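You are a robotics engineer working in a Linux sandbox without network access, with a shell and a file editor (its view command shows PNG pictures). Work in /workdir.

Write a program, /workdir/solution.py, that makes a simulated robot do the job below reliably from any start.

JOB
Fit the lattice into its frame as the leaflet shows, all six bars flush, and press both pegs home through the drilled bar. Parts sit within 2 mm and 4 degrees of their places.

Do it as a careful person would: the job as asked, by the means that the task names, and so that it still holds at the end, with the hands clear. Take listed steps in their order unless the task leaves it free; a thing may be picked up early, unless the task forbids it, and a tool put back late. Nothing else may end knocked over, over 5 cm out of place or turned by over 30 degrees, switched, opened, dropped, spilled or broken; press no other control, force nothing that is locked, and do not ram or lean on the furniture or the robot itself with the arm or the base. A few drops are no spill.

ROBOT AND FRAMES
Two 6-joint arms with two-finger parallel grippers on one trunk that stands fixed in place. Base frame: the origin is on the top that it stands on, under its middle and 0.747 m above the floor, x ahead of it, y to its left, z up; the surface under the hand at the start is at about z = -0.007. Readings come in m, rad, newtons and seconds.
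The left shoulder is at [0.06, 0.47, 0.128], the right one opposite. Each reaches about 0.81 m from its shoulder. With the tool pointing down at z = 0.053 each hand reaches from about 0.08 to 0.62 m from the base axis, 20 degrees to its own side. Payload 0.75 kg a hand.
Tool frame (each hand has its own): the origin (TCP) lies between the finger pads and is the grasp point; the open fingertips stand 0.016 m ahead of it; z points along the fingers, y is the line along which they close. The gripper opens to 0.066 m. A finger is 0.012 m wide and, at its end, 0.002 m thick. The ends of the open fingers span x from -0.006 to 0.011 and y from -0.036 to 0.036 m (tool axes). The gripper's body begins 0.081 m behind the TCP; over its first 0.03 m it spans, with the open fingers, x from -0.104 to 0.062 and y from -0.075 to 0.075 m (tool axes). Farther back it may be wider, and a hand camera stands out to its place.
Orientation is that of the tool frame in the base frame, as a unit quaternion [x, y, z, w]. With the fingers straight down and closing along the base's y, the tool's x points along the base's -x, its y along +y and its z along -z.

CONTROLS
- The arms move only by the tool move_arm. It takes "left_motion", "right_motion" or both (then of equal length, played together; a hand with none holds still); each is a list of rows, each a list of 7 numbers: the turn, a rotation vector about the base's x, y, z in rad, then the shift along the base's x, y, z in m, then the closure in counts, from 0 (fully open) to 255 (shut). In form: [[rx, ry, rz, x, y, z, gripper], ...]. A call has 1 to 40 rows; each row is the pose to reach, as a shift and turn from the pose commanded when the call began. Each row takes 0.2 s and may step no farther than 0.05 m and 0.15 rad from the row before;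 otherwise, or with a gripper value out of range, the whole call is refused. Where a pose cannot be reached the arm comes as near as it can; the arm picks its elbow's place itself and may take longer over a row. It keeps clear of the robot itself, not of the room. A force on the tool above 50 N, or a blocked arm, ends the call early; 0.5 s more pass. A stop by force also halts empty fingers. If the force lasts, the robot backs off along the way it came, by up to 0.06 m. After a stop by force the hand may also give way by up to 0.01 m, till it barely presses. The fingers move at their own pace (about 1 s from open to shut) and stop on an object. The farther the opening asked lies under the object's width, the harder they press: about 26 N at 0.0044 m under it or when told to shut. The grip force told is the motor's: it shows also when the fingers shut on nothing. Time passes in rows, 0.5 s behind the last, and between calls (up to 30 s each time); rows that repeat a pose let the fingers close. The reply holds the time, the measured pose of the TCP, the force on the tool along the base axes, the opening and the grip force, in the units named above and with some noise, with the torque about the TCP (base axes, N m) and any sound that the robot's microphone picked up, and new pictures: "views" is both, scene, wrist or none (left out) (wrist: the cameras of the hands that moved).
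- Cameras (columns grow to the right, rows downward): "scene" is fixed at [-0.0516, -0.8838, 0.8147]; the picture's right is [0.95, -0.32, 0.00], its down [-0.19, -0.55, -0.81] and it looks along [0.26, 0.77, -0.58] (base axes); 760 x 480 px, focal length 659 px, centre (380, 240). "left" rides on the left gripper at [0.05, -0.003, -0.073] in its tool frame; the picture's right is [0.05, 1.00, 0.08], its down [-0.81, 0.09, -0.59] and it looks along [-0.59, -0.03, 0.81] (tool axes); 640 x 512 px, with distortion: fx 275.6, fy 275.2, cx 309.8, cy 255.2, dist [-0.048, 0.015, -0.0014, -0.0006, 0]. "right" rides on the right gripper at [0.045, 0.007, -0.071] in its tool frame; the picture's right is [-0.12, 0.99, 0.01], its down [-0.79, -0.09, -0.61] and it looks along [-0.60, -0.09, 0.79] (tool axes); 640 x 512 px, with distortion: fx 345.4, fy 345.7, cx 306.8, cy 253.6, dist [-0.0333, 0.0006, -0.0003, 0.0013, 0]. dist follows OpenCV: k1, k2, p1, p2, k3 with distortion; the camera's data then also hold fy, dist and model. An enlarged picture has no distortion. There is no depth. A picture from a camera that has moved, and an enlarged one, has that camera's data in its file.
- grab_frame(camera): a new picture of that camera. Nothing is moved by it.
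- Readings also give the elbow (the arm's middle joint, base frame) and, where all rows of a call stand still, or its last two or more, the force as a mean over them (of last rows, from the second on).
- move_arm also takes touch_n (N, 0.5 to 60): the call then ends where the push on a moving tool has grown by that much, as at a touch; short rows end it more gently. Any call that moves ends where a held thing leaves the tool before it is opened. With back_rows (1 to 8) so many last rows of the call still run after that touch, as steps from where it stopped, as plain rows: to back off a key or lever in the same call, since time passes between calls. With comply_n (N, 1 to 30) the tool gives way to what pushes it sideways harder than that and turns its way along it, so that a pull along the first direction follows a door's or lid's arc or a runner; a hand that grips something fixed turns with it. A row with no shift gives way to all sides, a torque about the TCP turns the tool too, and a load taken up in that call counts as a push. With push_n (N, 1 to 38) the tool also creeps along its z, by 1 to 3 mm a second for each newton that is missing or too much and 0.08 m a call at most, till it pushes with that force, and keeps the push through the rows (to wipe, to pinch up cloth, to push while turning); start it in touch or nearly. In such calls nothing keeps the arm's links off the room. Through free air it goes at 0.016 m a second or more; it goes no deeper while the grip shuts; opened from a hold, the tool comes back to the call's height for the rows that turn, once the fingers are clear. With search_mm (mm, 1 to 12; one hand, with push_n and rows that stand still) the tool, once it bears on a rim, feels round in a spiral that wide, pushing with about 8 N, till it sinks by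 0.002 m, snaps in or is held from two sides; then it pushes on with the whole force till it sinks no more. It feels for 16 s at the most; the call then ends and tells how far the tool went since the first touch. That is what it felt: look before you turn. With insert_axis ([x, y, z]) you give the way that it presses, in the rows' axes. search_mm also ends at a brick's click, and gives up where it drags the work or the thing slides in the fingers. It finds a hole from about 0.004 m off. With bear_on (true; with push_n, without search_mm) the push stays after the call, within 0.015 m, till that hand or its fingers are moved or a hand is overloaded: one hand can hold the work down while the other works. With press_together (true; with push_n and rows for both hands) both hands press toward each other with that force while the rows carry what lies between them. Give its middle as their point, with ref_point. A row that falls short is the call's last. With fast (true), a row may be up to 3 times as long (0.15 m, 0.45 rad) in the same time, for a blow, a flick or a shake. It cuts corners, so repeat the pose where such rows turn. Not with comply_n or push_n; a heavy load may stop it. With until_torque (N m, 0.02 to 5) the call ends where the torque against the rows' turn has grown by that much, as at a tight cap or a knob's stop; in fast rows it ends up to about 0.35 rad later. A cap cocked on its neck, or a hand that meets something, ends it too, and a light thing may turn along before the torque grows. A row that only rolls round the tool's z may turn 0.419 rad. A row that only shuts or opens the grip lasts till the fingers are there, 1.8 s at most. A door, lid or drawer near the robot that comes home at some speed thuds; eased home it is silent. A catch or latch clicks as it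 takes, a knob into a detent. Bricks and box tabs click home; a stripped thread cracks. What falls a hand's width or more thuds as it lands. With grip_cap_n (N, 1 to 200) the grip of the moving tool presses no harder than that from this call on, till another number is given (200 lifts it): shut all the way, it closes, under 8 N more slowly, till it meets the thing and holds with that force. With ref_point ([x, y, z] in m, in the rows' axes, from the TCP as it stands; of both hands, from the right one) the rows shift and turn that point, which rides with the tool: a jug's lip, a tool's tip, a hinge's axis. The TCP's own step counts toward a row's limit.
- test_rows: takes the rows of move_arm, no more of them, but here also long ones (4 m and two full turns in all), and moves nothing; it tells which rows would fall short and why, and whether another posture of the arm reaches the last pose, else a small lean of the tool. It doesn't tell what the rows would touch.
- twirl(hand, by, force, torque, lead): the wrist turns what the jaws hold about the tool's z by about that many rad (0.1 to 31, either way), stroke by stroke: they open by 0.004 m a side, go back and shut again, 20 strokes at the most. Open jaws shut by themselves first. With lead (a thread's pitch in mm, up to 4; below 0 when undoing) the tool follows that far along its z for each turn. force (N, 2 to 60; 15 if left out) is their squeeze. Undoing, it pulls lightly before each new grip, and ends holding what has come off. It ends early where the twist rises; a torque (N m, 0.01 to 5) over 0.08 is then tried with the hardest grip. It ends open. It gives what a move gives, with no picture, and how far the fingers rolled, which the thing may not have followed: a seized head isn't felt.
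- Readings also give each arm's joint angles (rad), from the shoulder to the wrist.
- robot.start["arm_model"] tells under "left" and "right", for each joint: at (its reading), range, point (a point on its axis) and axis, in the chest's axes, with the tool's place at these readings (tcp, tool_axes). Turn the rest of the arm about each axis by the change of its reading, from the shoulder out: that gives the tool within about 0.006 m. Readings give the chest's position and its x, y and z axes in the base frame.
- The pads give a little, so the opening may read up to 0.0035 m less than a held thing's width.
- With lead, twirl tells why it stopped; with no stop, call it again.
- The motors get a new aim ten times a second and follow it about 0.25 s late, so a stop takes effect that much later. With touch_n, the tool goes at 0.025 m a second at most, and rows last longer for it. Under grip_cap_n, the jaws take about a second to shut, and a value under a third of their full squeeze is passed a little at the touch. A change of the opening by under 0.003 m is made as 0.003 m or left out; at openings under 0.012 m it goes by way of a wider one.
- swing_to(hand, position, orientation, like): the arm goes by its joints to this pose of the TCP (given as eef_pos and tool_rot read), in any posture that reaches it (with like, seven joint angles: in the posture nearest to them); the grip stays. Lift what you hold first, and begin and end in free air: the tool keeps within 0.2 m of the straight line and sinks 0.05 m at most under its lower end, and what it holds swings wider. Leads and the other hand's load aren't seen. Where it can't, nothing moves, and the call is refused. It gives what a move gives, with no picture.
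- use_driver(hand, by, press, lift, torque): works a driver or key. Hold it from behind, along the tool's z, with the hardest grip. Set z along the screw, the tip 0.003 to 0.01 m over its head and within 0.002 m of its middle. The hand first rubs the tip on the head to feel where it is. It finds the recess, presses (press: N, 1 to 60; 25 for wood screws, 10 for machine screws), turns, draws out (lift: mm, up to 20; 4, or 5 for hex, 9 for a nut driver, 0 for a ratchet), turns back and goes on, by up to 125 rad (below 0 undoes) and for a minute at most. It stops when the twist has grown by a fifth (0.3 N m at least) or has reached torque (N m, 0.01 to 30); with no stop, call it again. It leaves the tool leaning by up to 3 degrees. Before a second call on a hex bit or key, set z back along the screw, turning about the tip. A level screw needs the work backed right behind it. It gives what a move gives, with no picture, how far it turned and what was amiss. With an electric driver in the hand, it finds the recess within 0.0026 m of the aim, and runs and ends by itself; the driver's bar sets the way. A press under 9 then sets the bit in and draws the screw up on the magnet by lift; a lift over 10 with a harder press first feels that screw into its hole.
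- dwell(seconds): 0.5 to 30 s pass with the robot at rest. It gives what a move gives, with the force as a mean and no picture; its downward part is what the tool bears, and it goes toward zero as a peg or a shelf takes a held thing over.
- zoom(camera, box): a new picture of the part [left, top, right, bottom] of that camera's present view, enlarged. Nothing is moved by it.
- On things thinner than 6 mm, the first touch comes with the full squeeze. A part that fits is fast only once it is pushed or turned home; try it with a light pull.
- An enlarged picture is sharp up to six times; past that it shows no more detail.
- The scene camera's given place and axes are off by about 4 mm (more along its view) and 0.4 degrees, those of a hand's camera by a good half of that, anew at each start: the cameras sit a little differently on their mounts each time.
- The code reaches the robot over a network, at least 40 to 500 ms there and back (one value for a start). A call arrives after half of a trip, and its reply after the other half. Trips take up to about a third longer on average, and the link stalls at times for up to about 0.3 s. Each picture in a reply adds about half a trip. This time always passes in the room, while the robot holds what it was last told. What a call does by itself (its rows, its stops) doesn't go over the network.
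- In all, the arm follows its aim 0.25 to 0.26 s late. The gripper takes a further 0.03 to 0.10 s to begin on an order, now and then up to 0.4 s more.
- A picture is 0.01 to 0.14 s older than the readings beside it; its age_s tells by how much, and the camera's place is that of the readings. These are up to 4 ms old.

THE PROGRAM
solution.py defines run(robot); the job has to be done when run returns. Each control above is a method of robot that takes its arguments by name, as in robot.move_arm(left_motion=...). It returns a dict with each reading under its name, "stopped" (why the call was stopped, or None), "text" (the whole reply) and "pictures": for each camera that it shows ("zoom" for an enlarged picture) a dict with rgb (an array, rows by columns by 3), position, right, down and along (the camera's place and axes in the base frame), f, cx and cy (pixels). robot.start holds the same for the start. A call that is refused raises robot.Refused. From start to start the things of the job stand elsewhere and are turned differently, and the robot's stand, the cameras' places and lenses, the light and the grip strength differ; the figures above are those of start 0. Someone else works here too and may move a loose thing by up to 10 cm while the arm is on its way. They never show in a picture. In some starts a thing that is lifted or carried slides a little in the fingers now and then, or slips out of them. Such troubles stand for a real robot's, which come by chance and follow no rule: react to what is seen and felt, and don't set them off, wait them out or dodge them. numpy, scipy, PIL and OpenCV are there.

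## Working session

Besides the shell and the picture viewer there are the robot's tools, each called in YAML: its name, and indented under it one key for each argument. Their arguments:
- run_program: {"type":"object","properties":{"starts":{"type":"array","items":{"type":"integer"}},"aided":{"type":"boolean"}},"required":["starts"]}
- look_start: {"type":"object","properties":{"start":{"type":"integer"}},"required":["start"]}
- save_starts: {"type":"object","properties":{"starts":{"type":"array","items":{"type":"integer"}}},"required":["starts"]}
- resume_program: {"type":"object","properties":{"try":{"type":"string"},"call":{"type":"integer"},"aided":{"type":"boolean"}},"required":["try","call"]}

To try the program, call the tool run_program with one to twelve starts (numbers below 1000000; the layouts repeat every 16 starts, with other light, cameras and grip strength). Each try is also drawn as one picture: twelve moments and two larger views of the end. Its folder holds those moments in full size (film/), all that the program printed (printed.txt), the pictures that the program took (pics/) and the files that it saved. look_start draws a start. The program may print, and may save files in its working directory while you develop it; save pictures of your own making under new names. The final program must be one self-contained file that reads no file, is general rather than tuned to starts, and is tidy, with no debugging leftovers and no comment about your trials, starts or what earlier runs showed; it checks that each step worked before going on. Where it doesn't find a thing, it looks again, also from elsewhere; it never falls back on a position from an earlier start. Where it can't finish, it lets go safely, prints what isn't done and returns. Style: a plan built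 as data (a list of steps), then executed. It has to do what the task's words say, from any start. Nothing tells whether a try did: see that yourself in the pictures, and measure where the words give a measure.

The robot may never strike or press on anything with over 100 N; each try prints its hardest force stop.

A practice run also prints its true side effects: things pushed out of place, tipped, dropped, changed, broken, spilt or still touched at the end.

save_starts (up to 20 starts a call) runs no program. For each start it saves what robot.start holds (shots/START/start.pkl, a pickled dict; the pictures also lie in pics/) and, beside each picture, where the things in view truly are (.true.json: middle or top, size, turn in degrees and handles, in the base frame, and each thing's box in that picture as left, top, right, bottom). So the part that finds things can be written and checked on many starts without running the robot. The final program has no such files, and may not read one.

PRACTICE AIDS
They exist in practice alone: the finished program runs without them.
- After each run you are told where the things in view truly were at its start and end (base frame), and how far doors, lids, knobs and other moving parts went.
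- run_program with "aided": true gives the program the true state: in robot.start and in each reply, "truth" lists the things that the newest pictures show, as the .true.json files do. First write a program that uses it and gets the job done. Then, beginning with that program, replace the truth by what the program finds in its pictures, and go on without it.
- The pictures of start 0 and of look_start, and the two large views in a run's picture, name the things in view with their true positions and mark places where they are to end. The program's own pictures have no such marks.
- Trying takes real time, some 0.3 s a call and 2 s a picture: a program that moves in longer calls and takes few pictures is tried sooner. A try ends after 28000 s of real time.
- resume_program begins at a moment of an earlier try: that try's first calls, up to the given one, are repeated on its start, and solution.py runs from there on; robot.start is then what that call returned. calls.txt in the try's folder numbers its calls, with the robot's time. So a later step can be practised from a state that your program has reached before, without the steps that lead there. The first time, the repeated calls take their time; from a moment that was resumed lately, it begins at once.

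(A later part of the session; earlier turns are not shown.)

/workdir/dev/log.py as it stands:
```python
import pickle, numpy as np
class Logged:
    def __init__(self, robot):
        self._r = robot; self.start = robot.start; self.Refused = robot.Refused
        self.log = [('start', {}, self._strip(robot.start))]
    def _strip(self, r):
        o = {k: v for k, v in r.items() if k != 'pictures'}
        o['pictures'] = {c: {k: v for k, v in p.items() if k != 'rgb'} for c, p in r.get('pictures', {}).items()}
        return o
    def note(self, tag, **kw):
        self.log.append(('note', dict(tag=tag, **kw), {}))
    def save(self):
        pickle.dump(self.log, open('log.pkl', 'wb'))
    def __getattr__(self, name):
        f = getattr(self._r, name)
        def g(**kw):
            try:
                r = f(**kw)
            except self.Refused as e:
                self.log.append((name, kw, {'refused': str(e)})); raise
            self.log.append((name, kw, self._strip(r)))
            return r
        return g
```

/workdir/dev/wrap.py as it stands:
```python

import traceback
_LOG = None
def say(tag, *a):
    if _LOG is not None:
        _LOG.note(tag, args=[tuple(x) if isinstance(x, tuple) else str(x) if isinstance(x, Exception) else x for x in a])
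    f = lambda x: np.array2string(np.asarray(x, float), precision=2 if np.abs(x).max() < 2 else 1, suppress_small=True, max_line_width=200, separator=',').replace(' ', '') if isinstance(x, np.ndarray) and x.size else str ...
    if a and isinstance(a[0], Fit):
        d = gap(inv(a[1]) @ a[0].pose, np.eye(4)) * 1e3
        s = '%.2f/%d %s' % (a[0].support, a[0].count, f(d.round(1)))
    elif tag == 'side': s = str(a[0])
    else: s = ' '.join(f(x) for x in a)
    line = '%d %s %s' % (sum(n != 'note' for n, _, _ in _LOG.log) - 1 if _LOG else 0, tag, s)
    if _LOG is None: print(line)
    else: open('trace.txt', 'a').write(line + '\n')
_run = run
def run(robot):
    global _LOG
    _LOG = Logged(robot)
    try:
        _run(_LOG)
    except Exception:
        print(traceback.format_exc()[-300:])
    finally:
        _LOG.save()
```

View /workdir/v/m.png

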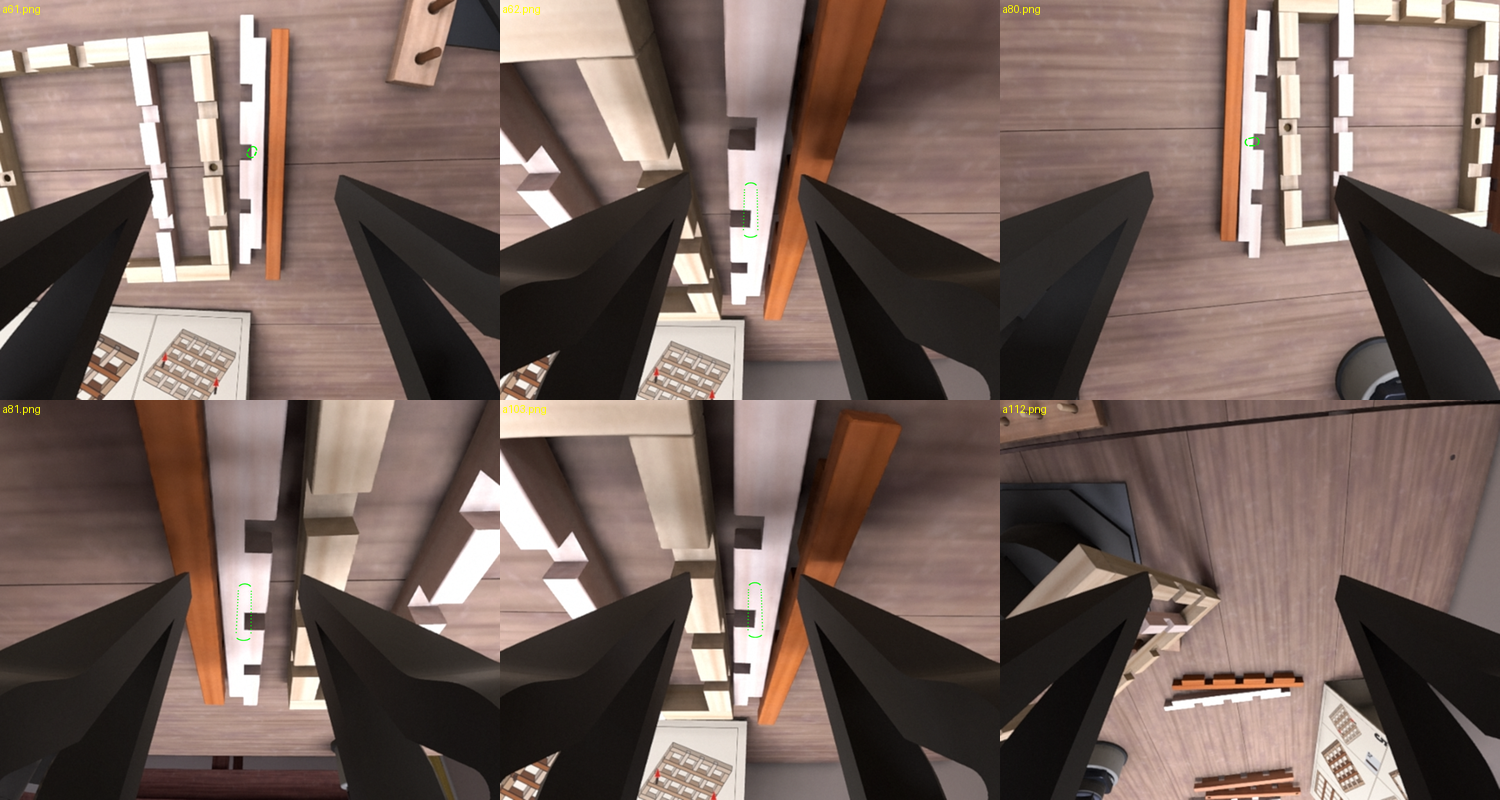

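```bash
cd /workdir && wc -l src/*.py && cat dev/build.sh && cat dev/final.py && ls runs | tail -15
```

```text
  118 src/a_geo.py
  350 src/b_vis.py
  238 src/c_arm.py
  370 src/d_bench.py
  760 src/e_job.py
 1836 total
cd /workdir; cat src/[a-z]_*.py $1 dev/log.py dev/wrap.py > solution.py; python3 -m py_compile solution.py
"""Builds the final solution.py: the sources without their trace lines."""
import glob, re, ast
text = ''.join(open(f).read() for f in sorted(glob.glob('/workdir/src/[a-z]_*.py')))
text = ''.join(l for l in text.splitlines(True) if not re.match(r'\s*say\(', l))
assert 'say(' not in text
ast.parse(text)
open('/workdir/solution.py', 'w').write(text)
print(len(text.splitlines()), 'lines; long:', [(i + 1, len(l)) for i, l in enumerate(text.splitlines()) if len(l) > 120])
tree = ast.parse(text)
loads = [n.id for n in ast.walk(tree) if isinstance(n, ast.Name) and isinstance(n.ctx, ast.Load)] + [n.attr for n in ast.walk(tree) if isinstance(n, ast.Attribute) and isinstance(n.ctx, ast.Load)]
for f in ast.walk(tree):
    if isinstance(f, ast.FunctionDef):
        st = {n.id for n in ast.walk(f) if isinstance(n, ast.Name) and isinstance(n.ctx, ast.Store)} | {a.arg for a in f.args.args}
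        ld = {n.id for n in ast.walk(f) if isinstance(n, ast.Name) and isinstance(n.ctx, ast.Load)}
        if st - ld - {'_', 'self'}: print('unused in', f.name, st - ld - {'_', 'self'})
        if f.name not in loads and f.name not in ('run', '__init__'): print('unused def', f.name)
for n in tree.body:
    if isinstance(n, ast.Assign):
        for t in ast.walk(n):
            if isinstance(t, ast.Name) and isinstance(t.ctx, ast.Store) and t.id not in loads: print('unused global', t.id)
for n in ast.walk(tree):
    if isinstance(n, ast.Attribute) and isinstance(n.ctx, ast.Store) and n.attr not in loads: print('unused attr', n.attr)
055_start3
055_start4
055_start5
055_start7
055_start9
056_start1
056_start10
056_start14
056_start2
056_start3
056_start4
056_start5
056_start6
056_start7
056_start8
```

```bash
cd /workdir && cat src/e_job.py
```

```text
# ---------------------------------------------------------------- the work

CARRY_HEIGHT = 0.066
JAW_ROOM = 0.007  # between a bar and each open finger
LEANS = np.radians([-16, -8, 0, 8, 16, 23, 30, 36])
PASSING_LEANS = LEANS[LEANS > 0.2]  # these leave room for the other hand
ENDS = (np.eye(4), flat(0, 0, 0, np.pi))
QUARTER = pose(turn([-np.pi / 2, 0, 0]))  # from an upturned bar's axes to a toppled one's, and on to an upright one's
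SMOOTH = ('brown', 'drilled', UPTURNED + 'pale')  # no notch on their top shows a shift along them
PLAY_ALONG = {kind: 0.0001 if kind in SMOOTH else 0.004 for kind in NAMES}
IN_HAND = {kind: (play, 0.001, 0.002, 0.002, 0.06, 0.006) for kind, play in PLAY_ALONG.items()}
IN_HAND['peg'] = (0.0015, 0.0015, 0.002, 0.04, 0.03, 0.001)
SEATED = 0.0065  # an end of a held bar that stands no higher than this is in its notch
SLIPS = sorted(itertools.product(range(-1, 5), range(-5, 6)), key=lambda slip: abs(slip[0]) + abs(slip[1]))
PAD, PAD_TIP = np.array([[0.002, 0, 0.008], [0.002, 0, 0.016]])  # where a bar and a peg are held, in the tool's frame
Load = namedtuple('Load', 'arm kind source hold')
HAND_OUTLINE = np.array([[x, s * y, z] for s in (-1, 0, 1) for x, y, z in (
    (0, 0.036, 0.016), (0.035, 0.082, -0.08), (-0.035, 0.082, -0.08), (0, 0.082, -0.08), (0.064, 0.012, -0.07),
    (-0.104, 0.025, -0.085), (-0.104, 0.025, -0.15), (0.035, 0.035, -0.22), (-0.035, 0.035, -0.22))])
TOO_AWKWARD = 15  # the cost above which a hand does not go after a lost peg
PEG_JAWS = 0.014  # the opening with which the fingers reach for a lost peg
FINGER_OUTLINE = np.array([[0.002 + x * (0.006 + 0.25 * s), y * (PEG_JAWS / 2 + 0.002 + 0.4 * s), SHUT_FINGERTIP - s]
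                           for x in (-1, 0, 1) for y in (-1, 1) for s in np.arange(0, 0.07, 0.003)])


class Job:
    """The steps of the job. Each raises Trouble where its check fails."""

    def __init__(self, robot):
        self.arms = [Arm(robot, 'left'), Arm(robot, 'right')]
        self.bench = self.load = self.lost_at = None
        self.out, self.tried, self.looks, self.hunts = list(self.arms), [], 0, 0

    # ---- getting about

    def ahead(self):
        """The frame's pose, turned so that its x axis points away from the robot."""
        return flat(*self.bench.frame[:3, 3], wrap(yaw_of(self.bench.frame), np.pi / 2))

    def crowding(self, arm, T, leaflet=True):
        """A cost for the hand coming near its arm's foot, the mast, or the leaflet that leans behind the frame."""
        points = apply(T, HAND_OUTLINE)
        x, y, z = points.T
        room = [(points - arm.shoulder) @ unit((T[:3, 3] - arm.shoulder) * [1, 1, 0]) - 0.05 + (z > 0.18),
                np.hypot(x + 0.25 * np.maximum(z - 0.08, 0), y) - np.interp(z, (0.05, 0.12), (0.05, 0.025))]
        if leaflet:
            x, y, z = apply(inv(self.ahead()), points).T
            room.append(np.maximum.reduce([self.bench.side / 2 + 0.04 + 0.45 * z - x, np.abs(y) - 0.3, z - 0.27]))
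        return (max(0, 0.04 - np.min(room)) / 0.015) ** 2

    def travel(self, arm, goal, look=False):
        """Takes the hand to a goal, high over the parts and crossing on the robot's side."""
        here, way = arm.tool, []
        z = max(0.12, min(here[2, 3], goal[2, 3]))
        if here[2, 3] < z - 0.01 and norm(gap(goal, here)[:2]) > 0.05:
            way.append(shifted(here, -here[:3, 2] * (z - here[2, 3])))
        if abs(goal[1, 3] - here[1, 3]) > 0.15 and goal[0, 3] > max(here[0, 3], 0.25) + 0.05:
            way.append(pose(goal[:3, :3], [max(here[0, 3], 0.25), goal[1, 3], max(z, goal[2, 3])]))
        return arm.go(*way, goal, look=look)

    def engage(self, arm):
        """Parks every arm but this one."""
        for other in self.out:
            if other is not arm:
                self.travel(other, pose(hand_turn(-0.5 * other.sign), [0.26, 0.44 * other.sign, 0.24]))
        self.out = [arm] if arm else []

    def viewpoint(self, arm, target, distance, yaw):
        """A comfortable pose from which the camera looks down on the target."""
        def option(lean):
            x, y, _ = unit((target - arm.shoulder) * [1, 1, 0])
            R = turn(np.array([y, -x, 0]) * lean) @ hand_turn(yaw, -0.35)
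            return pose(R, target - R @ apply(arm.lens, distance * unit(np.array([0, -0.15, 1]))))
        return option(min(np.arange(0.1, 0.8, 0.05), key=lambda lean: arm.strain(option(lean)) + 3 * lean))

    def look_at(self, arm, T, yaw, distance=0.29):
        self.engage(arm)
        self.load, arm.jaws = None, FULL_OPENING
        return self.travel(arm, self.viewpoint(arm, T[:3, 3], distance, yaw), look=True)

    # ---- looking

    def scan(self, arm):
        """Pictures of this arm's half of the table, from the outside inward, each time from a new line."""
        self.engage(arm)
        arm.jaws = FULL_OPENING
        dx, dy = ((0, 0), (0.035, -0.04), (-0.025, 0.04))[self.looks % 3]
        stations = [pose(hand_turn(-arm.sign * np.pi / 2, lean), [0.27 + dx, arm.sign * (y + dy * (lean == 0)), 0.3])
                    for y, lean in ((0.62, 0), (0.48, 0), (0.35, 0), (0.22, 0), (0.13, 0.15))]
        return [self.travel(arm, T, look=True) for T in stations]

    def look_round(self, arm, point, distance):
        """Pictures of a point from up to four sides, as slanting as the room allows."""
        self.engage(arm)
        self.load, arm.jaws, views = None, FULL_OPENING, []
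        for quarter, yaw in enumerate((0.1, 0.8, 1.5, 2.2)):
            above, axis = self.viewpoint(arm, point, distance, -arm.sign * yaw), turn([0, 0, quarter * np.pi / 2])[0]
            options = [(np.inf, None)]
            for slant, back in itertools.product((-0.2, 0, 0.2, 0.35), (0, 0.03, 0.06)):
                T = about(point, slant * axis) @ above @ flat(0, 0, -back)
                if apply(T, HAND_OUTLINE)[:, 2].min() > self.bench.table() + 0.06 and not arm.is_cramped(T):
                    options.append((self.effort(arm, T) - 10 * slant + 50 * back, T))
            cost, T = cheapest(options)
            if cost < TOO_AWKWARD:
                views.append(self.travel(arm, T, look=True))
        if len(views) < 2:
            raise Trouble(f'the {arm.name} camera cannot look there')
        return views

    def survey(self):
        """Finds the frame, calibrates both arms on it and finds the parts."""
        overview, sightings, frame = [], [], None
        for arm in self.arms:
            views = self.scan(arm)
            overview += views
            fits = [(view, *spot_frame(view)) for view in views[2:]]
            best = max((found for _, found, _ in fits), key=merit)
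            if frame is None and best.support < 0.8:
                raise Trouble('the frame is not seen')
            frame = flat(*best.pose[:2, 3], 0.005, yaw_of(best.pose)) if frame is None else frame
            for yaw, distance in ((2.2, 0.3), (1.5, 0.27), (0.8, 0.34), (0.1, 0.3)):
                view = arm.go(self.viewpoint(arm, frame[:3, 3], distance, -arm.sign * yaw), look=True)
                fits.append((view, *spot_frame(view)))
            say('sightings', np.round([f[1].support for f in fits], 2))
            fits = [(view, found, side) for view, found, side in fits if found.support > 0.8]
            if len(fits) < 4:
                raise Trouble(f'the {arm.name} camera does not see the frame well')
            for view, found, side in fits:
                quarters = np.round((yaw_of(frame) - yaw_of(found.pose)) / (np.pi / 2))
                seen = inv(view.pose) @ found.pose @ flat(0, 0, 0, quarters * np.pi / 2)
                sightings.append((view, pose(seen[:3, :3], seen[:3, 3] / side), found.cov))
        frame, side = calibrate(self.arms, sightings, frame, 0.24)
        close = [view for view, _, _ in sightings]
        for view in overview + close:
            view.pose = view.arm.camera(view.joints)[0]
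        say('side', round(side, 4), [(a.bias, a.mount) for a in self.arms], frame)
        self.bench = Bench(frame, side, close)
        self.bench.take_stock(overview)

    # ---- taking and leaving

    def grasp(self, arm, kind, T, hold, width_play=0.0035):
        """Goes down on a part from close above and grips it. Gives the hold as it turned out.

        The fingers shut even where one is held up on a neighbour, which draws the part away from that.
        """
        arm.go(T @ hold @ flat(0, 0, -0.018), step=0.006)
        for near_enough in (0.003, 0.004, 0.005):
            arm.go(T @ hold, step=0.006)
            say('grasp', gap(arm.tool, T @ hold) * 1e3)
            arrived = norm(gap(arm.tool, T @ hold)[:3]) < near_enough
            if arrived:
                break
        arm.grip(0)
        say('width', round(arm.opening * 1e3, 1))
        if not arrived or abs(arm.opening + 0.001 - 2 * self.bench.shapes[kind].half[1]) > width_play:
            raise Trouble(f'the hand has no proper grip on the {NAMES[kind]}')
        x, _, z = apply(inv(T), arm.tool[:3, 3])
        return pose(hold[:3, :3], [x, 0, z])

    def in_hand(self, others=(), enough=0.92):
        """The tool's pose on the held part, from the arm's latest picture.

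        The part may have slid or pivoted: ever larger slips are tried, till one has enough support.
        """
        arm, kind, _, hold = self.load
        reach, pad = (0.003, PAD_TIP) if kind == 'peg' else (0.006, PAD)
        best, best_rating = None, -1
        for slide, pivot in SLIPS:
            guess = arm.tool @ about(pad, [0, 0.08 * pivot, 0]) @ inv(hold) @ flat(0, 0, 0.004 * slide)
            found = fit(self.bench.shapes[kind], guess, [arm.view], IN_HAND[kind], others, reach, tinted=False)
            rating = found.support * (1 - 2 * (abs(slide) + abs(pivot)) / max(found.count, 100))
            if rating > best_rating:
                best, best_rating = found, rating
            if best.support > enough:
                break
        say('held', best, arm.tool @ inv(hold))
        if arm.opening < 0.003 or best_rating < (0.3 if kind == 'peg' else 0.55):
            raise Trouble(f'the {NAMES[kind]} is not seen in the hand')
        if best_rating >= 0.55:
            self.load = self.load._replace(hold=inv(best.pose) @ arm.tool)
        return self.load.hold

    def let_go(self, arm):
        arm.go(raised(arm.tool, 0.0005), touching=True)
        arm.grip(min(arm.opening + 0.011, FULL_OPENING))
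        arm.go(raised(arm.tool, 0.04), step=0.01)

    def put_down(self, T):
        arm, _, _, hold = self.load
        here = arm.tool @ inv(hold)
        arm.go(flat(*here[:2, 3], T[2, 3] + CARRY_HEIGHT, yaw_of(here)) @ hold, step=0.01, touching=True)
        arm.go(*[S @ hold for S in self.bar_route(T, here)[-2::-1]], step=0.02)
        for z in (0.035, 0.02, 0.013):
            arm.go(arm.steer(raised(T, z) @ hold, T[:3, 3]), step=0.005)
        arm.go(arm.steer(T @ hold, T[:3, 3]), step=0.003, push=2)
        self.let_go(arm)

    # ---- bars

    def bar_hold(self, lean):
        """The tool's pose on a bar: near its middle, but clear of the bar that crosses there."""
        bench = self.bench
        return pose(hand_turn(0, lean), [-0.085 * bench.side - 0.012 * np.sin(lean), 0, bench.height / 2 + 0.001])

    def side_hold(self, lean):
        """The tool's pose on a toppled bar: so far from its middle that the other hand has room."""
        return pose(hand_turn(0, lean), [-0.17 * self.bench.side, 0, WIDTH * self.bench.side / 2 + 0.005])

    def bar_route(self, A, B):
        """A bar's poses between two places: drawn back from the leaflet, and round the arm's foot."""
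        ahead, half = self.ahead(), self.bench.side / 2
        A, B = raised(A, CARRY_HEIGHT), raised(B, CARRY_HEIGHT)
        x, y, _ = A[:3, 3]
        lane = min(x, ahead[0, 3] - 0.01 - max(0, np.tan(yaw_of(ahead)) * (y - ahead[1, 3])))
        by_foot = abs(y) > 0.37
        lane = max(lane, 0.16 + half) if by_foot else lane
        along = A[:3, 0] / A[0, 0] if abs(A[0, 0]) > 0.8 else np.array([1.0, 0, 0])
        back = shifted(A, along * (lane - x))
        return [A, back] + [shifted(back, [0, np.sign(y) * 0.36 - back[1, 3], 0])] * int(by_foot) + [B]

    def plan_bar(self, T, goal):
        """The easiest way to take a bar from T to the goal: (cost, arm, hold, T, goal), ends chosen."""
        options = []
        for arm, lean, a, b in itertools.product(self.arms, LEANS, ENDS, ENDS):
            hold = self.bar_hold(lean)
            first, last = T @ a @ hold, goal @ b @ hold
            cost = 3 * lean ** 2 + abs(lean) + 0.3 * abs(sum(arm.bearings(first)) - sum(arm.bearings(last)))
            cost += max(arm.strain(S @ hold) for S in self.bar_route(T @ a, goal @ b))
            cost += self.crowding(arm, last) + 2 * self.crowding(arm, first, leaflet=False)
            cost += self.bench.tightness('pale', first)
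            options.append((cost, arm, hold, T @ a, goal @ b))
        return cheapest(options)

    def approach_bar(self, arm, kind, T, hold):
        """Measures a bar from above, then from just over its grip. Gives its pose."""
        def checked(found):
            say('bar', found, T)
            if merit(found) < least or norm(gap(found.pose, T)[:3]) > 0.03 or bench.is_fixed(found.pose):
                raise Trouble(f'the {NAMES[kind]} is not where it was')
            return flat(*found.pose[:3, 3], yaw_of(found.pose)) if spread is ON_TABLE else found.pose

        bench, shape, others = self.bench, self.bench.shapes[kind], self.bench.surroundings(T)
        spread, least = (ASKEW, 0.65) if bench.is_askew(T) else (ON_TABLE, 0.75)
        for _ in range(2):
            whole = self.look_at(arm, T, yaw_of(T @ hold))
            T = checked(fit_along(shape, T, [whole], spread, others, STRAY))
            seen = bench.sort_of(T, [whole]) if kind in BARS else kind
            if seen != kind:
                bench.mistaken.append(Part(seen, T))
                raise Trouble(f'that is not a {NAMES[kind]}')
            arm.jaws = 2 * (shape.half[1] + JAW_ROOM)
            close = arm.go(T @ hold @ flat(0, 0, -0.038), step=0.02, look=True)
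            T = checked(fit(shape, T, [close], (PLAY_ALONG[kind], *spread[1:]), others, tinted=False))
            if not bench.seems_shifted(kind, T, close):
                break
        return T

    def pick_bar(self, arm, kind, T, hold):
        """Grips a bar and lifts it. Gives its pose and the hold.

        Beside a near neighbour the hand keeps to one side, so that its fingertip enters the gap between the two.
        """
        T = self.approach_bar(arm, kind, T, hold)
        rooms = self.bench.finger_room(kind, T @ hold)
        T = T @ flat(0, np.clip(JAW_ROOM + 0.001 - rooms / 2, 0, JAW_ROOM - 0.0015) @ [1, -1], 0)
        say('room', rooms * 1e3)
        self.load = Load(arm, kind, T, self.grasp(arm, kind, T, hold))
        arm.go(raised(T, 0.03) @ self.load.hold, step=0.01)
        return T, self.load.hold

    def push_bar(self, arm, stages):
        """Takes the hand through these poses and pushes the bar down. Gives the bar's pose as then seen."""
< truncated lines 276-472 >
....2)):
            raise Trouble(f'the {NAMES[kind]} is not flush')

    # ---- pegs

    def peg_hold(self, lean):
        """The tool's pose on a peg: so near its top that the fingertips still clear the bar when it is home."""
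        return pose(hand_turn(0, lean), [0, 0, self.bench.shapes['peg'].half[2] - 0.004]) @ flat(-0.002, 0, -0.015)

    def turn_round(self, arm, T, hold):
        """A peg can be held from any side: (cost, T turned to the easiest side)."""
        bearing = np.arctan2(*(T[:3, 3] - arm.shoulder)[1::-1])
        ways = [(flat(*T[:3, 3], bearing + a), a) for a in np.radians(np.arange(-135, 136, 15))]
        return cheapest((arm.strain(raised(S, 0.03) @ hold) + self.crowding(arm, S @ hold) + 0.1 * a * a, S)
                        for S, a in ways)

    def plan_peg(self, T, goal):
        options = []
        for arm, lean in itertools.product(self.arms, np.radians([2, 10, 18, 26, 33, 40])):
            hold = self.peg_hold(lean)
            (one, first), (two, last) = self.turn_round(arm, T, hold), self.turn_round(arm, goal, hold)
            options.append((one + two + 3 * (lean - 0.2) ** 2, arm, hold, first, last))
        return cheapest(options)

    def approach_peg(self, goal):
        """Measures a peg in its block from above, then from just over its grip. Gives arm, hold, pose and goal."""
        def checked(block, view):
            say('block', block, bench.block[0][1])
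            guess = bench.move_block(block.pose) @ T
            peg = bench.fit_peg(guess, view, block.pose, reach=0.002, tinted=False)
            say('peg', peg, guess)
            if block.support < 0.7:
                raise Trouble('the peg block is not where it was')
            if view is not whole and peg.support < 0.5:
                bench.mistaken.append(Part('peg', guess))
                raise Trouble('the peg does not stand in its block')
            return flat(*peg.pose[:3, 3], yaw_of(T))

        bench, shape = self.bench, self.bench.shapes['block']
        cost, arm, hold, T, goal = cheapest(self.plan_peg(part.pose, goal) for part in bench.stock('peg'))
        say('plan', 'peg', arm.name, round(cost, 2), np.degrees(np.arccos(-hold[2, 2])).round(), np.degrees([yaw_of(T), yaw_of(goal)]))
        if cost == np.inf:
            raise Trouble('the peg is out of reach')
        whole = self.look_at(arm, bench.block[0][1], yaw_of(T), 0.2)
        T = checked(fit_along(shape, bench.block[0][1], [whole], ON_TABLE), whole)
        arm.jaws = 0.022
        close = arm.go(T @ hold @ flat(0, 0, -0.03), step=0.02, look=True)
        T = checked(fit(shape, bench.block[0][1], [close], ON_TABLE, tinted=False), close)
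        bench.take(T)
        return arm, hold, T, goal

    def reach_cost(self, arm, tool):
        """A cost for reaching down among the parts to this pose, and away again. It grows with each try."""
        points = apply(tool, np.r_[HAND_OUTLINE[HAND_OUTLINE[:, 2] < 0], FINGER_OUTLINE])
        if points[:, 2].min() < self.bench.table() - 0.003 or abs(tool[2, 1]) > 0.3 or arm.is_cramped(tool):
            return np.inf
        cost = self.effort(arm, tool) + arm.strain(raised(tool @ flat(0, 0, -0.08), 0.06)) / 4 + 30 * tool[2, 1] ** 2
        cost += np.interp(self.bench.clearance(points), (-0.001, 0.004), (5, 0), left=np.inf)
        return cost + 5 * sum(norm(gap(tool, T) * np.repeat([10, 1], 3)) < 0.5 for T in self.tried)

    def plan_lost_peg(self, arms, T, goal):
        """Like plan_peg, for a peg that may lean or lie: the hand takes it leaning one way and sets it the other."""
        options, lying = [], 1 - T[2, 2] ** 2
        ways = [T @ flat(0, 0, 0, spin) @ pose(turn([0, flip, 0]))
                for spin in np.radians(np.arange(0, 360, 15)) for flip in (0, np.pi)]
        for arm, lean in itertools.product(arms, np.radians(np.arange(-40, 51, 10))):
            hold = raised(self.peg_hold(lean), -0.002 * lying)
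            setting, last = self.turn_round(arm, goal, hold)
            setting += 3 * (lean - 0.2) ** 2 * (lean > 0) + abs(lean - 0.2)
            for first in ways:
                tool = raised(first, 0.002 * lying ** 2) @ hold
                options.append((setting + self.reach_cost(arm, tool), arm, inv(first) @ tool, first, last))
        cost, *plan = cheapest(options)
        say('plan', 'lost', round(cost, 2), plan[0].name, np.degrees(np.arcsin(plan[1][0, 2])).round(), (plan[2] @ plan[1])[:3, 2])
        if cost > TOO_AWKWARD:
            raise Trouble('the fallen peg is out of reach')
        return plan

    def hunt_peg(self):
        """Looks for a peg where it was lost, or else round the block, each time from elsewhere. Gives its pose."""
        bench = self.bench
        if self.lost_at is None and not bench.block:
            raise Trouble('the peg block is not seen')
        x, y, _ = bench.block[0][1][:3, 3] if self.lost_at is None else self.lost_at
        near = apply(flat(x, y, bench.table(), 2 * self.hunts), [0.03 * self.hunts, 0, 0])
        self.hunts += 1
        arm = min(self.arms, key=lambda arm: norm(near - arm.shoulder))
        return bench.find_lost_peg(self.look_round(arm, near, 0.26), near, 0.14)

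    def approach_lost_peg(self, T, goal):
        """Like approach_peg, for a lost peg that has been found at T."""
        bench, (arm, *_) = self.bench, self.plan_lost_peg(self.arms, T, goal)
        T = bench.find_lost_peg(self.look_round(arm, T[:3, 3], 0.17), T[:3, 3], 0.02)
        arm, hold, T, goal = self.plan_lost_peg([arm], T, goal)
        self.lost_at, self.hunts, arm.jaws = T[:3, 3], 0, PEG_JAWS
        self.tried.append(T @ hold)
        before = T @ hold @ flat(0, 0, -0.03)
        self.travel(arm, raised(before, 0.06))
        found = fit(bench.shapes['peg'], T, [arm.go(before, step=0.01, look=True)], IN_HAND['peg'],
                    bench.surroundings(T), reach=0.003, tinted=False)
        say('peg', found, T)
        if found.support < 0.45:
            raise Trouble('the peg is not where it was')
        return arm, hold, pose(T[:3, :3], found.pose[:3, 3]), goal

    def enter_hole(self, arm, seat):
        """Brings the held peg's foot over its hole and pushes it in till it is fast.

        On the rim the peg gives way in the fingers, so the hand's height alone does not tell that it is in.
        Once it is in, it is never drawn back: it would lift the panel.
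        """
        def foot():
            return apply(arm.tool @ inv(self.load.hold), [0, 0, -half]) - mouth

        def enters(depth, step, push):
            goal = arm.steer(raised(over, -depth) @ hold, mouth)
            arm.go(goal, step=step, touching=True, push=push, look=True)
            say('in', foot() * 1e3, arm.force, hold, bench.frame, mouth)
            self.in_hand([(bench.panel(), bench.frame)])
            say('seen', foot() * 1e3)
            return foot()[2] < -0.003

        bench, half = self.bench, self.bench.shapes['peg'].half[2]
        offsets = 0.0015 * np.array([(0, 0), (0, 0), (1, 0), (-1, 0), (0, 1), (0, -1), (2, 0), (-2, 0)])
        for misses, offset in enumerate(offsets):
            arm.go(raised(bench.frame @ seat, bench.height + 0.02) @ self.load.hold, step=0.005, look=True)
            hold = self.in_hand(enough=0.92 if misses else 0.7)
            bench.follow_frame(arm.view)
            over = bench.frame @ seat @ flat(*offset, bench.height)
            mouth = apply(over, [0, 0, -half])
            for z in (0.008, 0.005, 0.003, 0.002, 0.0015, 0.001):
                arm.go(arm.steer(raised(over, z) @ hold, mouth), step=0.0015)
                say('over', foot() * 1e3)
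                if z <= 0.003 and norm(foot()[:2]) < 0.0007:
                    break
            if enters(0.008, 0.001, 0) and enters(bench.height - 0.006, 0.002, 4):
                if foot()[2] < -0.01:
                    arm.press(36, lambda: arm.heard_snap or foot()[2] < -bench.height - 0.004)
                return
            arm.go(raised(arm.tool, 0.02), step=0.003, touching=True)
        raise Trouble('the peg does not go in')

    def set_peg(self, count):
        """Stands a peg in a hole of the drilled bar, so that count of them are in."""
        bench = self.bench
        if bench.count('peg') >= count:
            return
        place = max(bench.open_places('peg'), key=lambda p: norm(bench.goal(p)[:3, 3] - self.arms[0].shoulder))
        just_lost = self.lost_at is not None and self.hunts < 2 and bench.missing(['peg'])
        if just_lost or not any(part.kind == 'peg' for part in bench.loose):
            T = self.hunt_peg()
            if bench.is_in_hole(place, T):
                bench.filled.append(place)
                return
            arm, hold, T, goal = self.approach_lost_peg(T, bench.goal(place))
        else:
            arm, hold, T, goal = self.approach_peg(bench.goal(place))
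        hold, seat = self.grasp(arm, 'peg', T, hold), inv(bench.frame) @ goal
        standing = flat(*T[:2, 3], max(T[2, 3], bench.table() + bench.shapes['peg'].half[2]), yaw_of(T @ hold))
        self.load = Load(arm, 'peg', standing, hold)
        arm.go(raised(T, 0.03) @ hold, step=0.005, touching=True)
        for listener in self.arms:
            listener.heard_snap = False
        bench.follow_frame(arm.go(raised(T, 0.05) @ hold, raised(goal, CARRY_HEIGHT) @ hold, step=0.02, look=True))
        self.in_hand(enough=0.7)
        self.enter_hole(arm, seat)
        self.load = None
        bench.filled.append(place)
        self.let_go(arm)

    def press_peg(self, count):
        """Presses the latest peg with the shut fingertips, harder and harder, till it snaps home."""
        def snapped():
            return any(arm.heard_snap for arm in self.arms)

        self.set_peg(count)
        bench, place, options = self.bench, self.bench.filled[-1], []
        top = bench.shapes['peg'].half * [0, 0, 1]
        for arm, lean in itertools.product(self.arms, LEANS):
            hold = pose(hand_turn(0, lean), top) @ flat(-0.002, 0, -SHUT_FINGERTIP)
            cost, T = self.turn_round(arm, bench.goal(place), hold)
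            options.append((cost + 3 * abs(lean) + 0.4 * (arm not in self.out), arm, inv(bench.frame) @ T @ hold))
        cost, arm, home = cheapest(options)
        say('plan', 'press', arm.name, round(cost, 2), np.degrees(np.arccos(-home[2, 2])).round())
        self.engage(arm)
        arm.jaws = 0
        bench.follow_frame(self.travel(arm, raised(bench.frame @ home, 0.06), look=True))
        gaping = bench.gapes(place, arm.view)
        off = bench.peg_top(place, arm.view) - apply(bench.goal(place), top)
        bench.follow_frame(arm.go(raised(bench.frame @ home, 0.03), step=0.01, look=True))
        T = bench.frame @ home
        for z in (0.012, 0.008, 0.005, 0.004, 0.003):
            arm.go(arm.steer(raised(shifted(T, off), z), T[:3, 3]), step=0.002)
            say('above', gap(arm.tool, shifted(T, off)) * 1e3)
            if z <= 0.005 and norm(gap(arm.tool, shifted(T, off))[:2]) < 0.001:
                break
        with contextlib.suppress(Trouble):
            arm.go(arm.steer(shifted(T, off * [0.7, 0.7, 0]), T[:3, 3]), step=0.002, push=3)
            arm.press(44, lambda: snapped() or gap(arm.tool, T)[2] < -0.005)
            if snapped() and arm.force[2] < 18:
                arm.bear_down(6)
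        rise = gap(arm.tool, T)[2]
        say('pressed', np.array([0, 0, rise]) * 1e3, arm.force, snapped())
        arm.go(raised(arm.tool, 0.04), step=0.008, touching=True)
        if gaping and rise < -0.003 and not snapped():
            bench.filled.remove(place)
            self.lost_at = bench.goal(place)[:3, 3]
            raise Trouble('the peg is no longer in its hole')
        if not snapped() or rise > 0.008:
            raise Trouble('the peg is not home')

    # ---- ending

    def inspect(self):
        """Looks the finished panel over."""
        arm = self.arms[self.looks % 2]
        self.bench.follow_frame(self.look_at(arm, self.bench.frame, -arm.sign * 1.4))
        for place in self.bench.filled:
            if place.kind != 'peg' and not self.bench.is_flush(place, arm.view):
                raise Trouble(f'a {NAMES[place.kind]} does not look flush')

    def free_hands(self):
        """Puts back what a hand holds, and lifts the hands clear."""
        if self.load and self.load.arm.holds():
            with contextlib.suppress(Trouble):
                self.put_down(self.load.source)
        if self.load and self.load.kind == 'peg':
            self.lost_at, self.load = self.load.arm.tool[:3, 3], None
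        for arm in self.out:
            if arm.tool[2, 3] < 0.09:
                self.let_go(arm)

    def start_over(self):
        """Frees the hands and looks at the whole table again, twice if a bar is missing."""
        self.free_hands()
        for strict in (True, False):
            self.looks += 1
            if self.bench:
                self.bench.take_stock([view for arm in self.arms for view in self.scan(arm)], strict)
            if not (self.bench and self.bench.missing(BARS)):
                break

    def withdraw(self):
        self.free_hands()
        self.engage(None)


# ---------------------------------------------------------------- the plan

Step = namedtuple('Step', 'title action arguments', defaults=[()])
PLAN = [
    Step('find the frame and the parts', Job.survey),
    Step('fit the first pale bar', Job.fit_bar, ('pale', 1)),
    Step('fit the second pale bar', Job.fit_bar, ('pale', 2)),
    Step('fit the third pale bar', Job.fit_bar, ('pale', 3)),
    Step('fit the first brown bar', Job.fit_bar, ('brown', 1)),
    Step('fit the second brown bar', Job.fit_bar, ('brown', 2)),
    Step('fit the drilled bar', Job.fit_bar, ('drilled', 1)),
    Step('set the first peg', Job.set_peg, (1,)),
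    Step('press the first peg home', Job.press_peg, (1,)),
    Step('set the second peg', Job.set_peg, (2,)),
    Step('press the second peg home', Job.press_peg, (2,)),
    Step('check that all bars are flush', Job.inspect),
]
LAST_STEP = Step('take the hands away', Job.withdraw)
ATTEMPTS = 7


def carry_out(robot, job, step):
    """Tries a step till its checks pass. Tells whether they did."""
    for attempt in range(ATTEMPTS):
        try:
            if attempt and step is not LAST_STEP:
                job.start_over()
            step.action(job, *step.arguments)
            return True
        except (Trouble, robot.Refused) as trouble:
            say('TROUBLE', trouble)
            print(f'Trying to {step.title}: {trouble}')
    return False


def run(robot):
    job = Job(robot)
    left_over = list(itertools.dropwhile(lambda step: carry_out(robot, job, step), PLAN))
    if not carry_out(robot, job, LAST_STEP):
        left_over.append(LAST_STEP)
    say('NOT' if left_over else 'DONE')
    print('Not done: ' + '; '.join(step.title for step in left_over) if left_over else 'All steps are done.')
```

```bash
cd /workdir && sed -n 272,476p src/e_job.py
```

```text
        return T, self.load.hold

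    def push_bar(self, arm, stages):
        """Takes the hand through these poses and pushes the bar down. Gives the bar's pose as then seen."""
        arm.go(*stages, step=0.002, push=9, look=True)
        T = arm.tool @ inv(self.in_hand([(self.bench.panel(), self.bench.frame)]))
        say('ends', self.bench.proud(T) * 1e3)
        return T

    def sweep_bar(self, arm, T, seat):
        """With one end of the bar in, slides the other to and fro on its rail, so that it finds its notch."""
        level = self.bench.frame @ seat
        level = level @ flat(apply(inv(level), T[:3, 3])[0], 0, 0)
        pivot = min(self.bench.ends(T), key=lambda end: end[2])
        say('sweep')
        swings = [about(pivot, [0, 0, angle]) for angle in (0, 0.04, -0.04, 0)]
        return self.push_bar(arm, [swing @ level @ self.load.hold for swing in swings])

    def seat_bar(self, arm, kind, seat):
        """Lowers one end into its notch, slides its shoulder against the rail and lets the other end down."""
        def tipped(end, pitch, slide, z):
            corner = np.array([end * (0.5 - LAP) * bench.side, 0, -height / 2])
            return bench.frame @ seat @ flat(end * slide, 0, z) @ about(corner, [0, end * pitch, 0]) @ hold

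        def cost(end):
            drift = end * (bench.frame[:3, 3] - bench.origin) @ (bench.frame @ seat)[:3, 0]
            return min(arm.strain(tipped(end, pitch, 0, height)), 9) + 60 * drift + 2 * tried.count(end)

        bench, height, tried, first_hold = self.bench, self.bench.height, [], self.load.hold
        pitch, slide = (0.12, 0.003) if kind == 'pale' else (0.2, 0.0045)
        for _ in range(6):
            hold = self.in_hand()
            bench.follow_frame(arm.view, [(bench.shapes[kind], arm.tool @ inv(hold))])
            end, low = min((-1, 1), key=cost), height / 2 - 0.007
            arm.go(tipped(end, pitch, -slide, height + 0.014), step=0.008)
            for z in (0.007, 0.004, 0.003, 0.002):
                over = tipped(end, pitch, -slide, height + z)
                trim = arm.steer(over, (over @ inv(hold))[:3, 3]) @ inv(over)
                arm.go(trim @ over, step=0.003)
                aside = apply(inv(bench.frame @ seat), bench.ends(arm.tool @ inv(hold)))[:, 1]
                say('over', end, aside * 1e3, gap(arm.tool, over) * 1e3)
                if z < 0.005 and np.abs(aside).max() < 0.0005:
                    break
            stages = [(pitch, -slide, low), (0.62 * pitch, 0.7 * slide, low - 0.0005),
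                      (0, slide, low - 0.0015), (0, slide, 0)]
            T = self.push_bar(arm, [trim @ tipped(end, *stage) for stage in stages])
            if bench.proud(T).min() < SEATED < bench.proud(T).max():
                T = self.sweep_bar(arm, T, seat)
            if bench.proud(T).max() < SEATED:
                return
            tried.append(end)
            slide += 0.001
            if first_hold[2, 3] - self.load.hold[2, 3] > 0.005:
                say('regrasp')
                self.let_go(arm)
                self.load = self.load._replace(hold=self.grasp(arm, kind, T, first_hold))
            arm.go(raised(arm.tool, height), step=0.006, touching=True)
            arm.go(raised(bench.frame @ seat, CARRY_HEIGHT) @ self.load.hold, step=0.012, look=True)
        raise Trouble(f'the {NAMES[kind]} does not go in')

    def pass_on(self, kind, T, goal, direct):
        """Lays a bar down nearer to the frame, where another has lain, if that makes its way easier."""
        options = []
        for spot in self.bench.free_spots():
            first = self.plan_bar(T, spot)
            options.append((first[0] + self.plan_bar(spot, goal)[0], *first[1:]))
        cost, arm, hold, start, spot = cheapest(options or [[np.inf] * 5])
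        say('relay', round(direct, 1), round(cost, 1))
        if cost + 2 >= direct:
            return T
        self.pick_bar(arm, kind, start, hold)
        self.put_down(spot)
        return spot

    def lay_flat(self, kind, T):
        """Takes a bar that leans on something to a free spot, where it tips onto one of its faces."""
        options = [self.plan_bar(unrolled(T), spot) for spot in self.bench.free_spots()]
        cost, arm, hold, level, spot = cheapest(options or [[np.inf] * 5])
        say('plan', 'leaning', round(cost, 2))
        if cost == np.inf:
            raise Trouble(f'there is no room to lay the {NAMES[kind]} down')
        level = unrolled(self.approach_bar(arm, kind, T, inv(T) @ level @ hold) @ inv(T) @ level)
        self.load = Load(arm, kind, spot, self.grasp(arm, kind, level, raised(hold, -0.003), width_play=0.012))
        self.put_down(spot)

    def fetch_bar(self, kind, T, goal):
        """Picks an upright bar and carries it over its goal. Gives the goal, turned as the bar is."""
        cost, arm, hold, T, goal = self.plan_bar(T, goal)
        if cost > 5:
            cost, arm, hold, T, goal = self.plan_bar(self.pass_on(kind, T, goal, cost), goal)
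        say('plan', kind, arm.name, round(cost, 2), np.degrees(np.arcsin(hold[0, 2])).round(), np.degrees([yaw_of(T), yaw_of(goal)]))
        if cost == np.inf:
            raise Trouble(f'the {NAMES[kind]} is out of reach')
        T, hold = self.pick_bar(arm, kind, T, hold)
        arm.go(*[S @ hold for S in self.bar_route(T, goal)], step=0.02, look=True)
        return goal

    def effort(self, arm, T):
        return arm.strain(T) + self.crowding(arm, T)

    def meeting_place(self, grips):
        """Where two hands best hold a bar together. grips are their (arm, hold) pairs."""
        way = grips[0][0].sign * np.sign(grips[0][1][0, 3])
        options, yaws, rolls = [], way * np.radians([55, 90, 125]), np.radians([-55, -35, 35, 55])
        for x, y, yaw, roll in itertools.product((0.21, 0.25, 0.29), (-0.06, 0, 0.06), yaws, rolls):
            T = flat(x, y, 0.15, yaw) @ pose(turn([roll, 0, 0]))
            if all((T @ hold)[2, 2] < -0.3 for _, hold in grips):
                options.append((sum(self.effort(arm, T @ hold @ flat(0, 0, -back))
                                    for arm, hold in grips for back in (0, 0.09)), T))
        cost, T = cheapest(options)
        say('meet', round(cost, 2), T[:3, 3], np.degrees(Rotation.from_matrix(T[:3, :3]).as_euler('xyz')))
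        if cost == np.inf:
            raise Trouble('the hands cannot meet')
        return T

    def hand_over(self, kind, change, hold):
        """Passes the held bar to the other hand. That takes it as this kind, whose axes differ by change."""
        giver, held, source, grip = self.load
        taker, shape = self.arms[giver is self.arms[0]], self.bench.shapes[kind]
        source = raised(source, shape.half[2] - self.bench.shapes[held].half[2])
        meeting = self.meeting_place([(giver, inv(change) @ grip), (taker, hold)])
        giver.go(meeting @ inv(change) @ grip, step=0.02, look=True)
        T = giver.tool @ inv(self.in_hand()) @ change
        self.out, taker.jaws = [giver, taker], 0.045
        try:
            for distance, spread in zip((0.09, 0.04), IN_OTHER_HAND):
                view = taker.go(T @ hold @ flat(0, 0, -distance), look=True)
                found = max((fit(shape, T @ flat(0, y, 0), [view], spread, reach=0.008, tinted=False)
                             for y in (0, -0.006, 0.006)), key=merit)
                say('bar', found, T)
                if merit(found) < 0.6:
                    raise Trouble(f'the {NAMES[kind]} is not seen in the other hand')
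                T = found.pose
            self.load = Load(taker, kind, source, self.grasp(taker, kind, T, hold))
        finally:
            idle = giver if self.load.arm is taker else taker
            idle.grip(0.045)
            idle.go(idle.tool @ flat(0, 0, -0.08), step=0.015)
            self.engage(self.load.arm)

    def plan_fallen_bar(self, state, T, goal):
        """The easiest way to right a bar and take it to the goal: (cost, picker, grip, end, fitter, hold, goal)."""
        picks, fits = [], []
        for arm, lean, end in itertools.product(self.arms, PASSING_LEANS, ENDS):
            hold = self.bar_hold(lean)
            grip = end @ (hold if state == UPTURNED else self.side_hold(lean))
            cost = self.effort(arm, T @ grip) + self.bench.tightness(state + 'pale', T @ grip)
            picks.append((cost + lean, arm, grip, end))
            fits.append((self.effort(arm, goal @ end @ hold) + lean, arm, hold, goal @ end))
        return cheapest((first[0] + last[0], *first[1:], *last[1:]) for first, last in itertools.product(picks, fits)
                        if (first[1] is last[1]) == (state == UPTURNED))

    def fetch_fallen_bar(self, state, kind, T, goal):
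        """Like fetch_bar, for a bar on another face. Each pass from hand to hand rights it by a quarter turn.

        Where the last hand cannot reach the goal, it stands the bar on a free spot.
        """
        cost, picker, grip, end, fitter, hold, target = self.plan_fallen_bar(state, T, goal)
        spots = self.bench.free_spots() if cost == np.inf else []
        if spots:
            cost, picker, grip, end, fitter, hold, target = cheapest(self.plan_fallen_bar(state, T, S) for S in spots)
        say('plan', state, picker.name, round(cost, 2), np.degrees(np.arcsin(hold[0, 2])).round(), len(spots))
        if cost == np.inf:
            raise Trouble(f'the {NAMES[state + kind]} is out of reach')
        T, grip = self.pick_bar(picker, state + kind, T, grip)
        way = self.bar_route(T, target)[:-1]
        picker.go(*[S @ grip for S in way + [raised(way[-1], 0.05)]], step=0.02)
        if state == UPTURNED:
            self.hand_over(TOPPLED + kind, ENDS[1] @ QUARTER, end @ self.side_hold(PASSING_LEANS[0]))
        self.hand_over(kind, QUARTER @ end @ ENDS[1], hold)
        fitter.go(*[raised(target, z * CARRY_HEIGHT) @ self.load.hold for z in (2, 1)], step=0.02, look=True)
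        if not spots:
            return target
        self.put_down(target)
        return self.fetch_bar(kind, target, goal)

    def fit_bar(self, kind, count):
        """Fits a bar of this kind, so that count of them are in."""
        def urgency(part):
            """Fallen bars come first, then the leftmost; but last those that have often been tried."""
            tries = sum(norm(gap(part.pose, S)[:3]) < 0.015 for S in self.tried)
            return part.pose[1, 3] - 2 * bench.stands(*part) - 4 * (tries // 3)

        bench = self.bench
        if bench.count(kind) >= count:
            return
        part = max(bench.stock(kind), key=urgency)
        state, T = part.kind.removesuffix(kind), part.pose
        self.tried.append(T)
        bench.take(T)
        if bench.is_leaning(T):
            self.lay_flat(*part)
            raise Trouble(f'the {NAMES[kind]} had to be laid flat first')
        side = {TOPPLED: -T[1, 3], UPTURNED: T[1, 3]}.get(state, 1)
        place = max(bench.open_places(kind), key=lambda p: side * bench.goal(p)[1, 3])
        goal = bench.goal(place)
        goal = self.fetch_fallen_bar(state, kind, T, goal) if state else self.fetch_bar(kind, T, goal)
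        arm = self.load.arm
        self.seat_bar(arm, kind, inv(bench.frame) @ goal)
        self.let_go(arm)
        if not any(bench.confirm(place, self.look_at(arm, bench.frame, -arm.sign * yaw)) for yaw in (1.4, 0.5, 2.2)):
            raise Trouble(f'the {NAMES[kind]} is not flush')

    # ---- pegs
```

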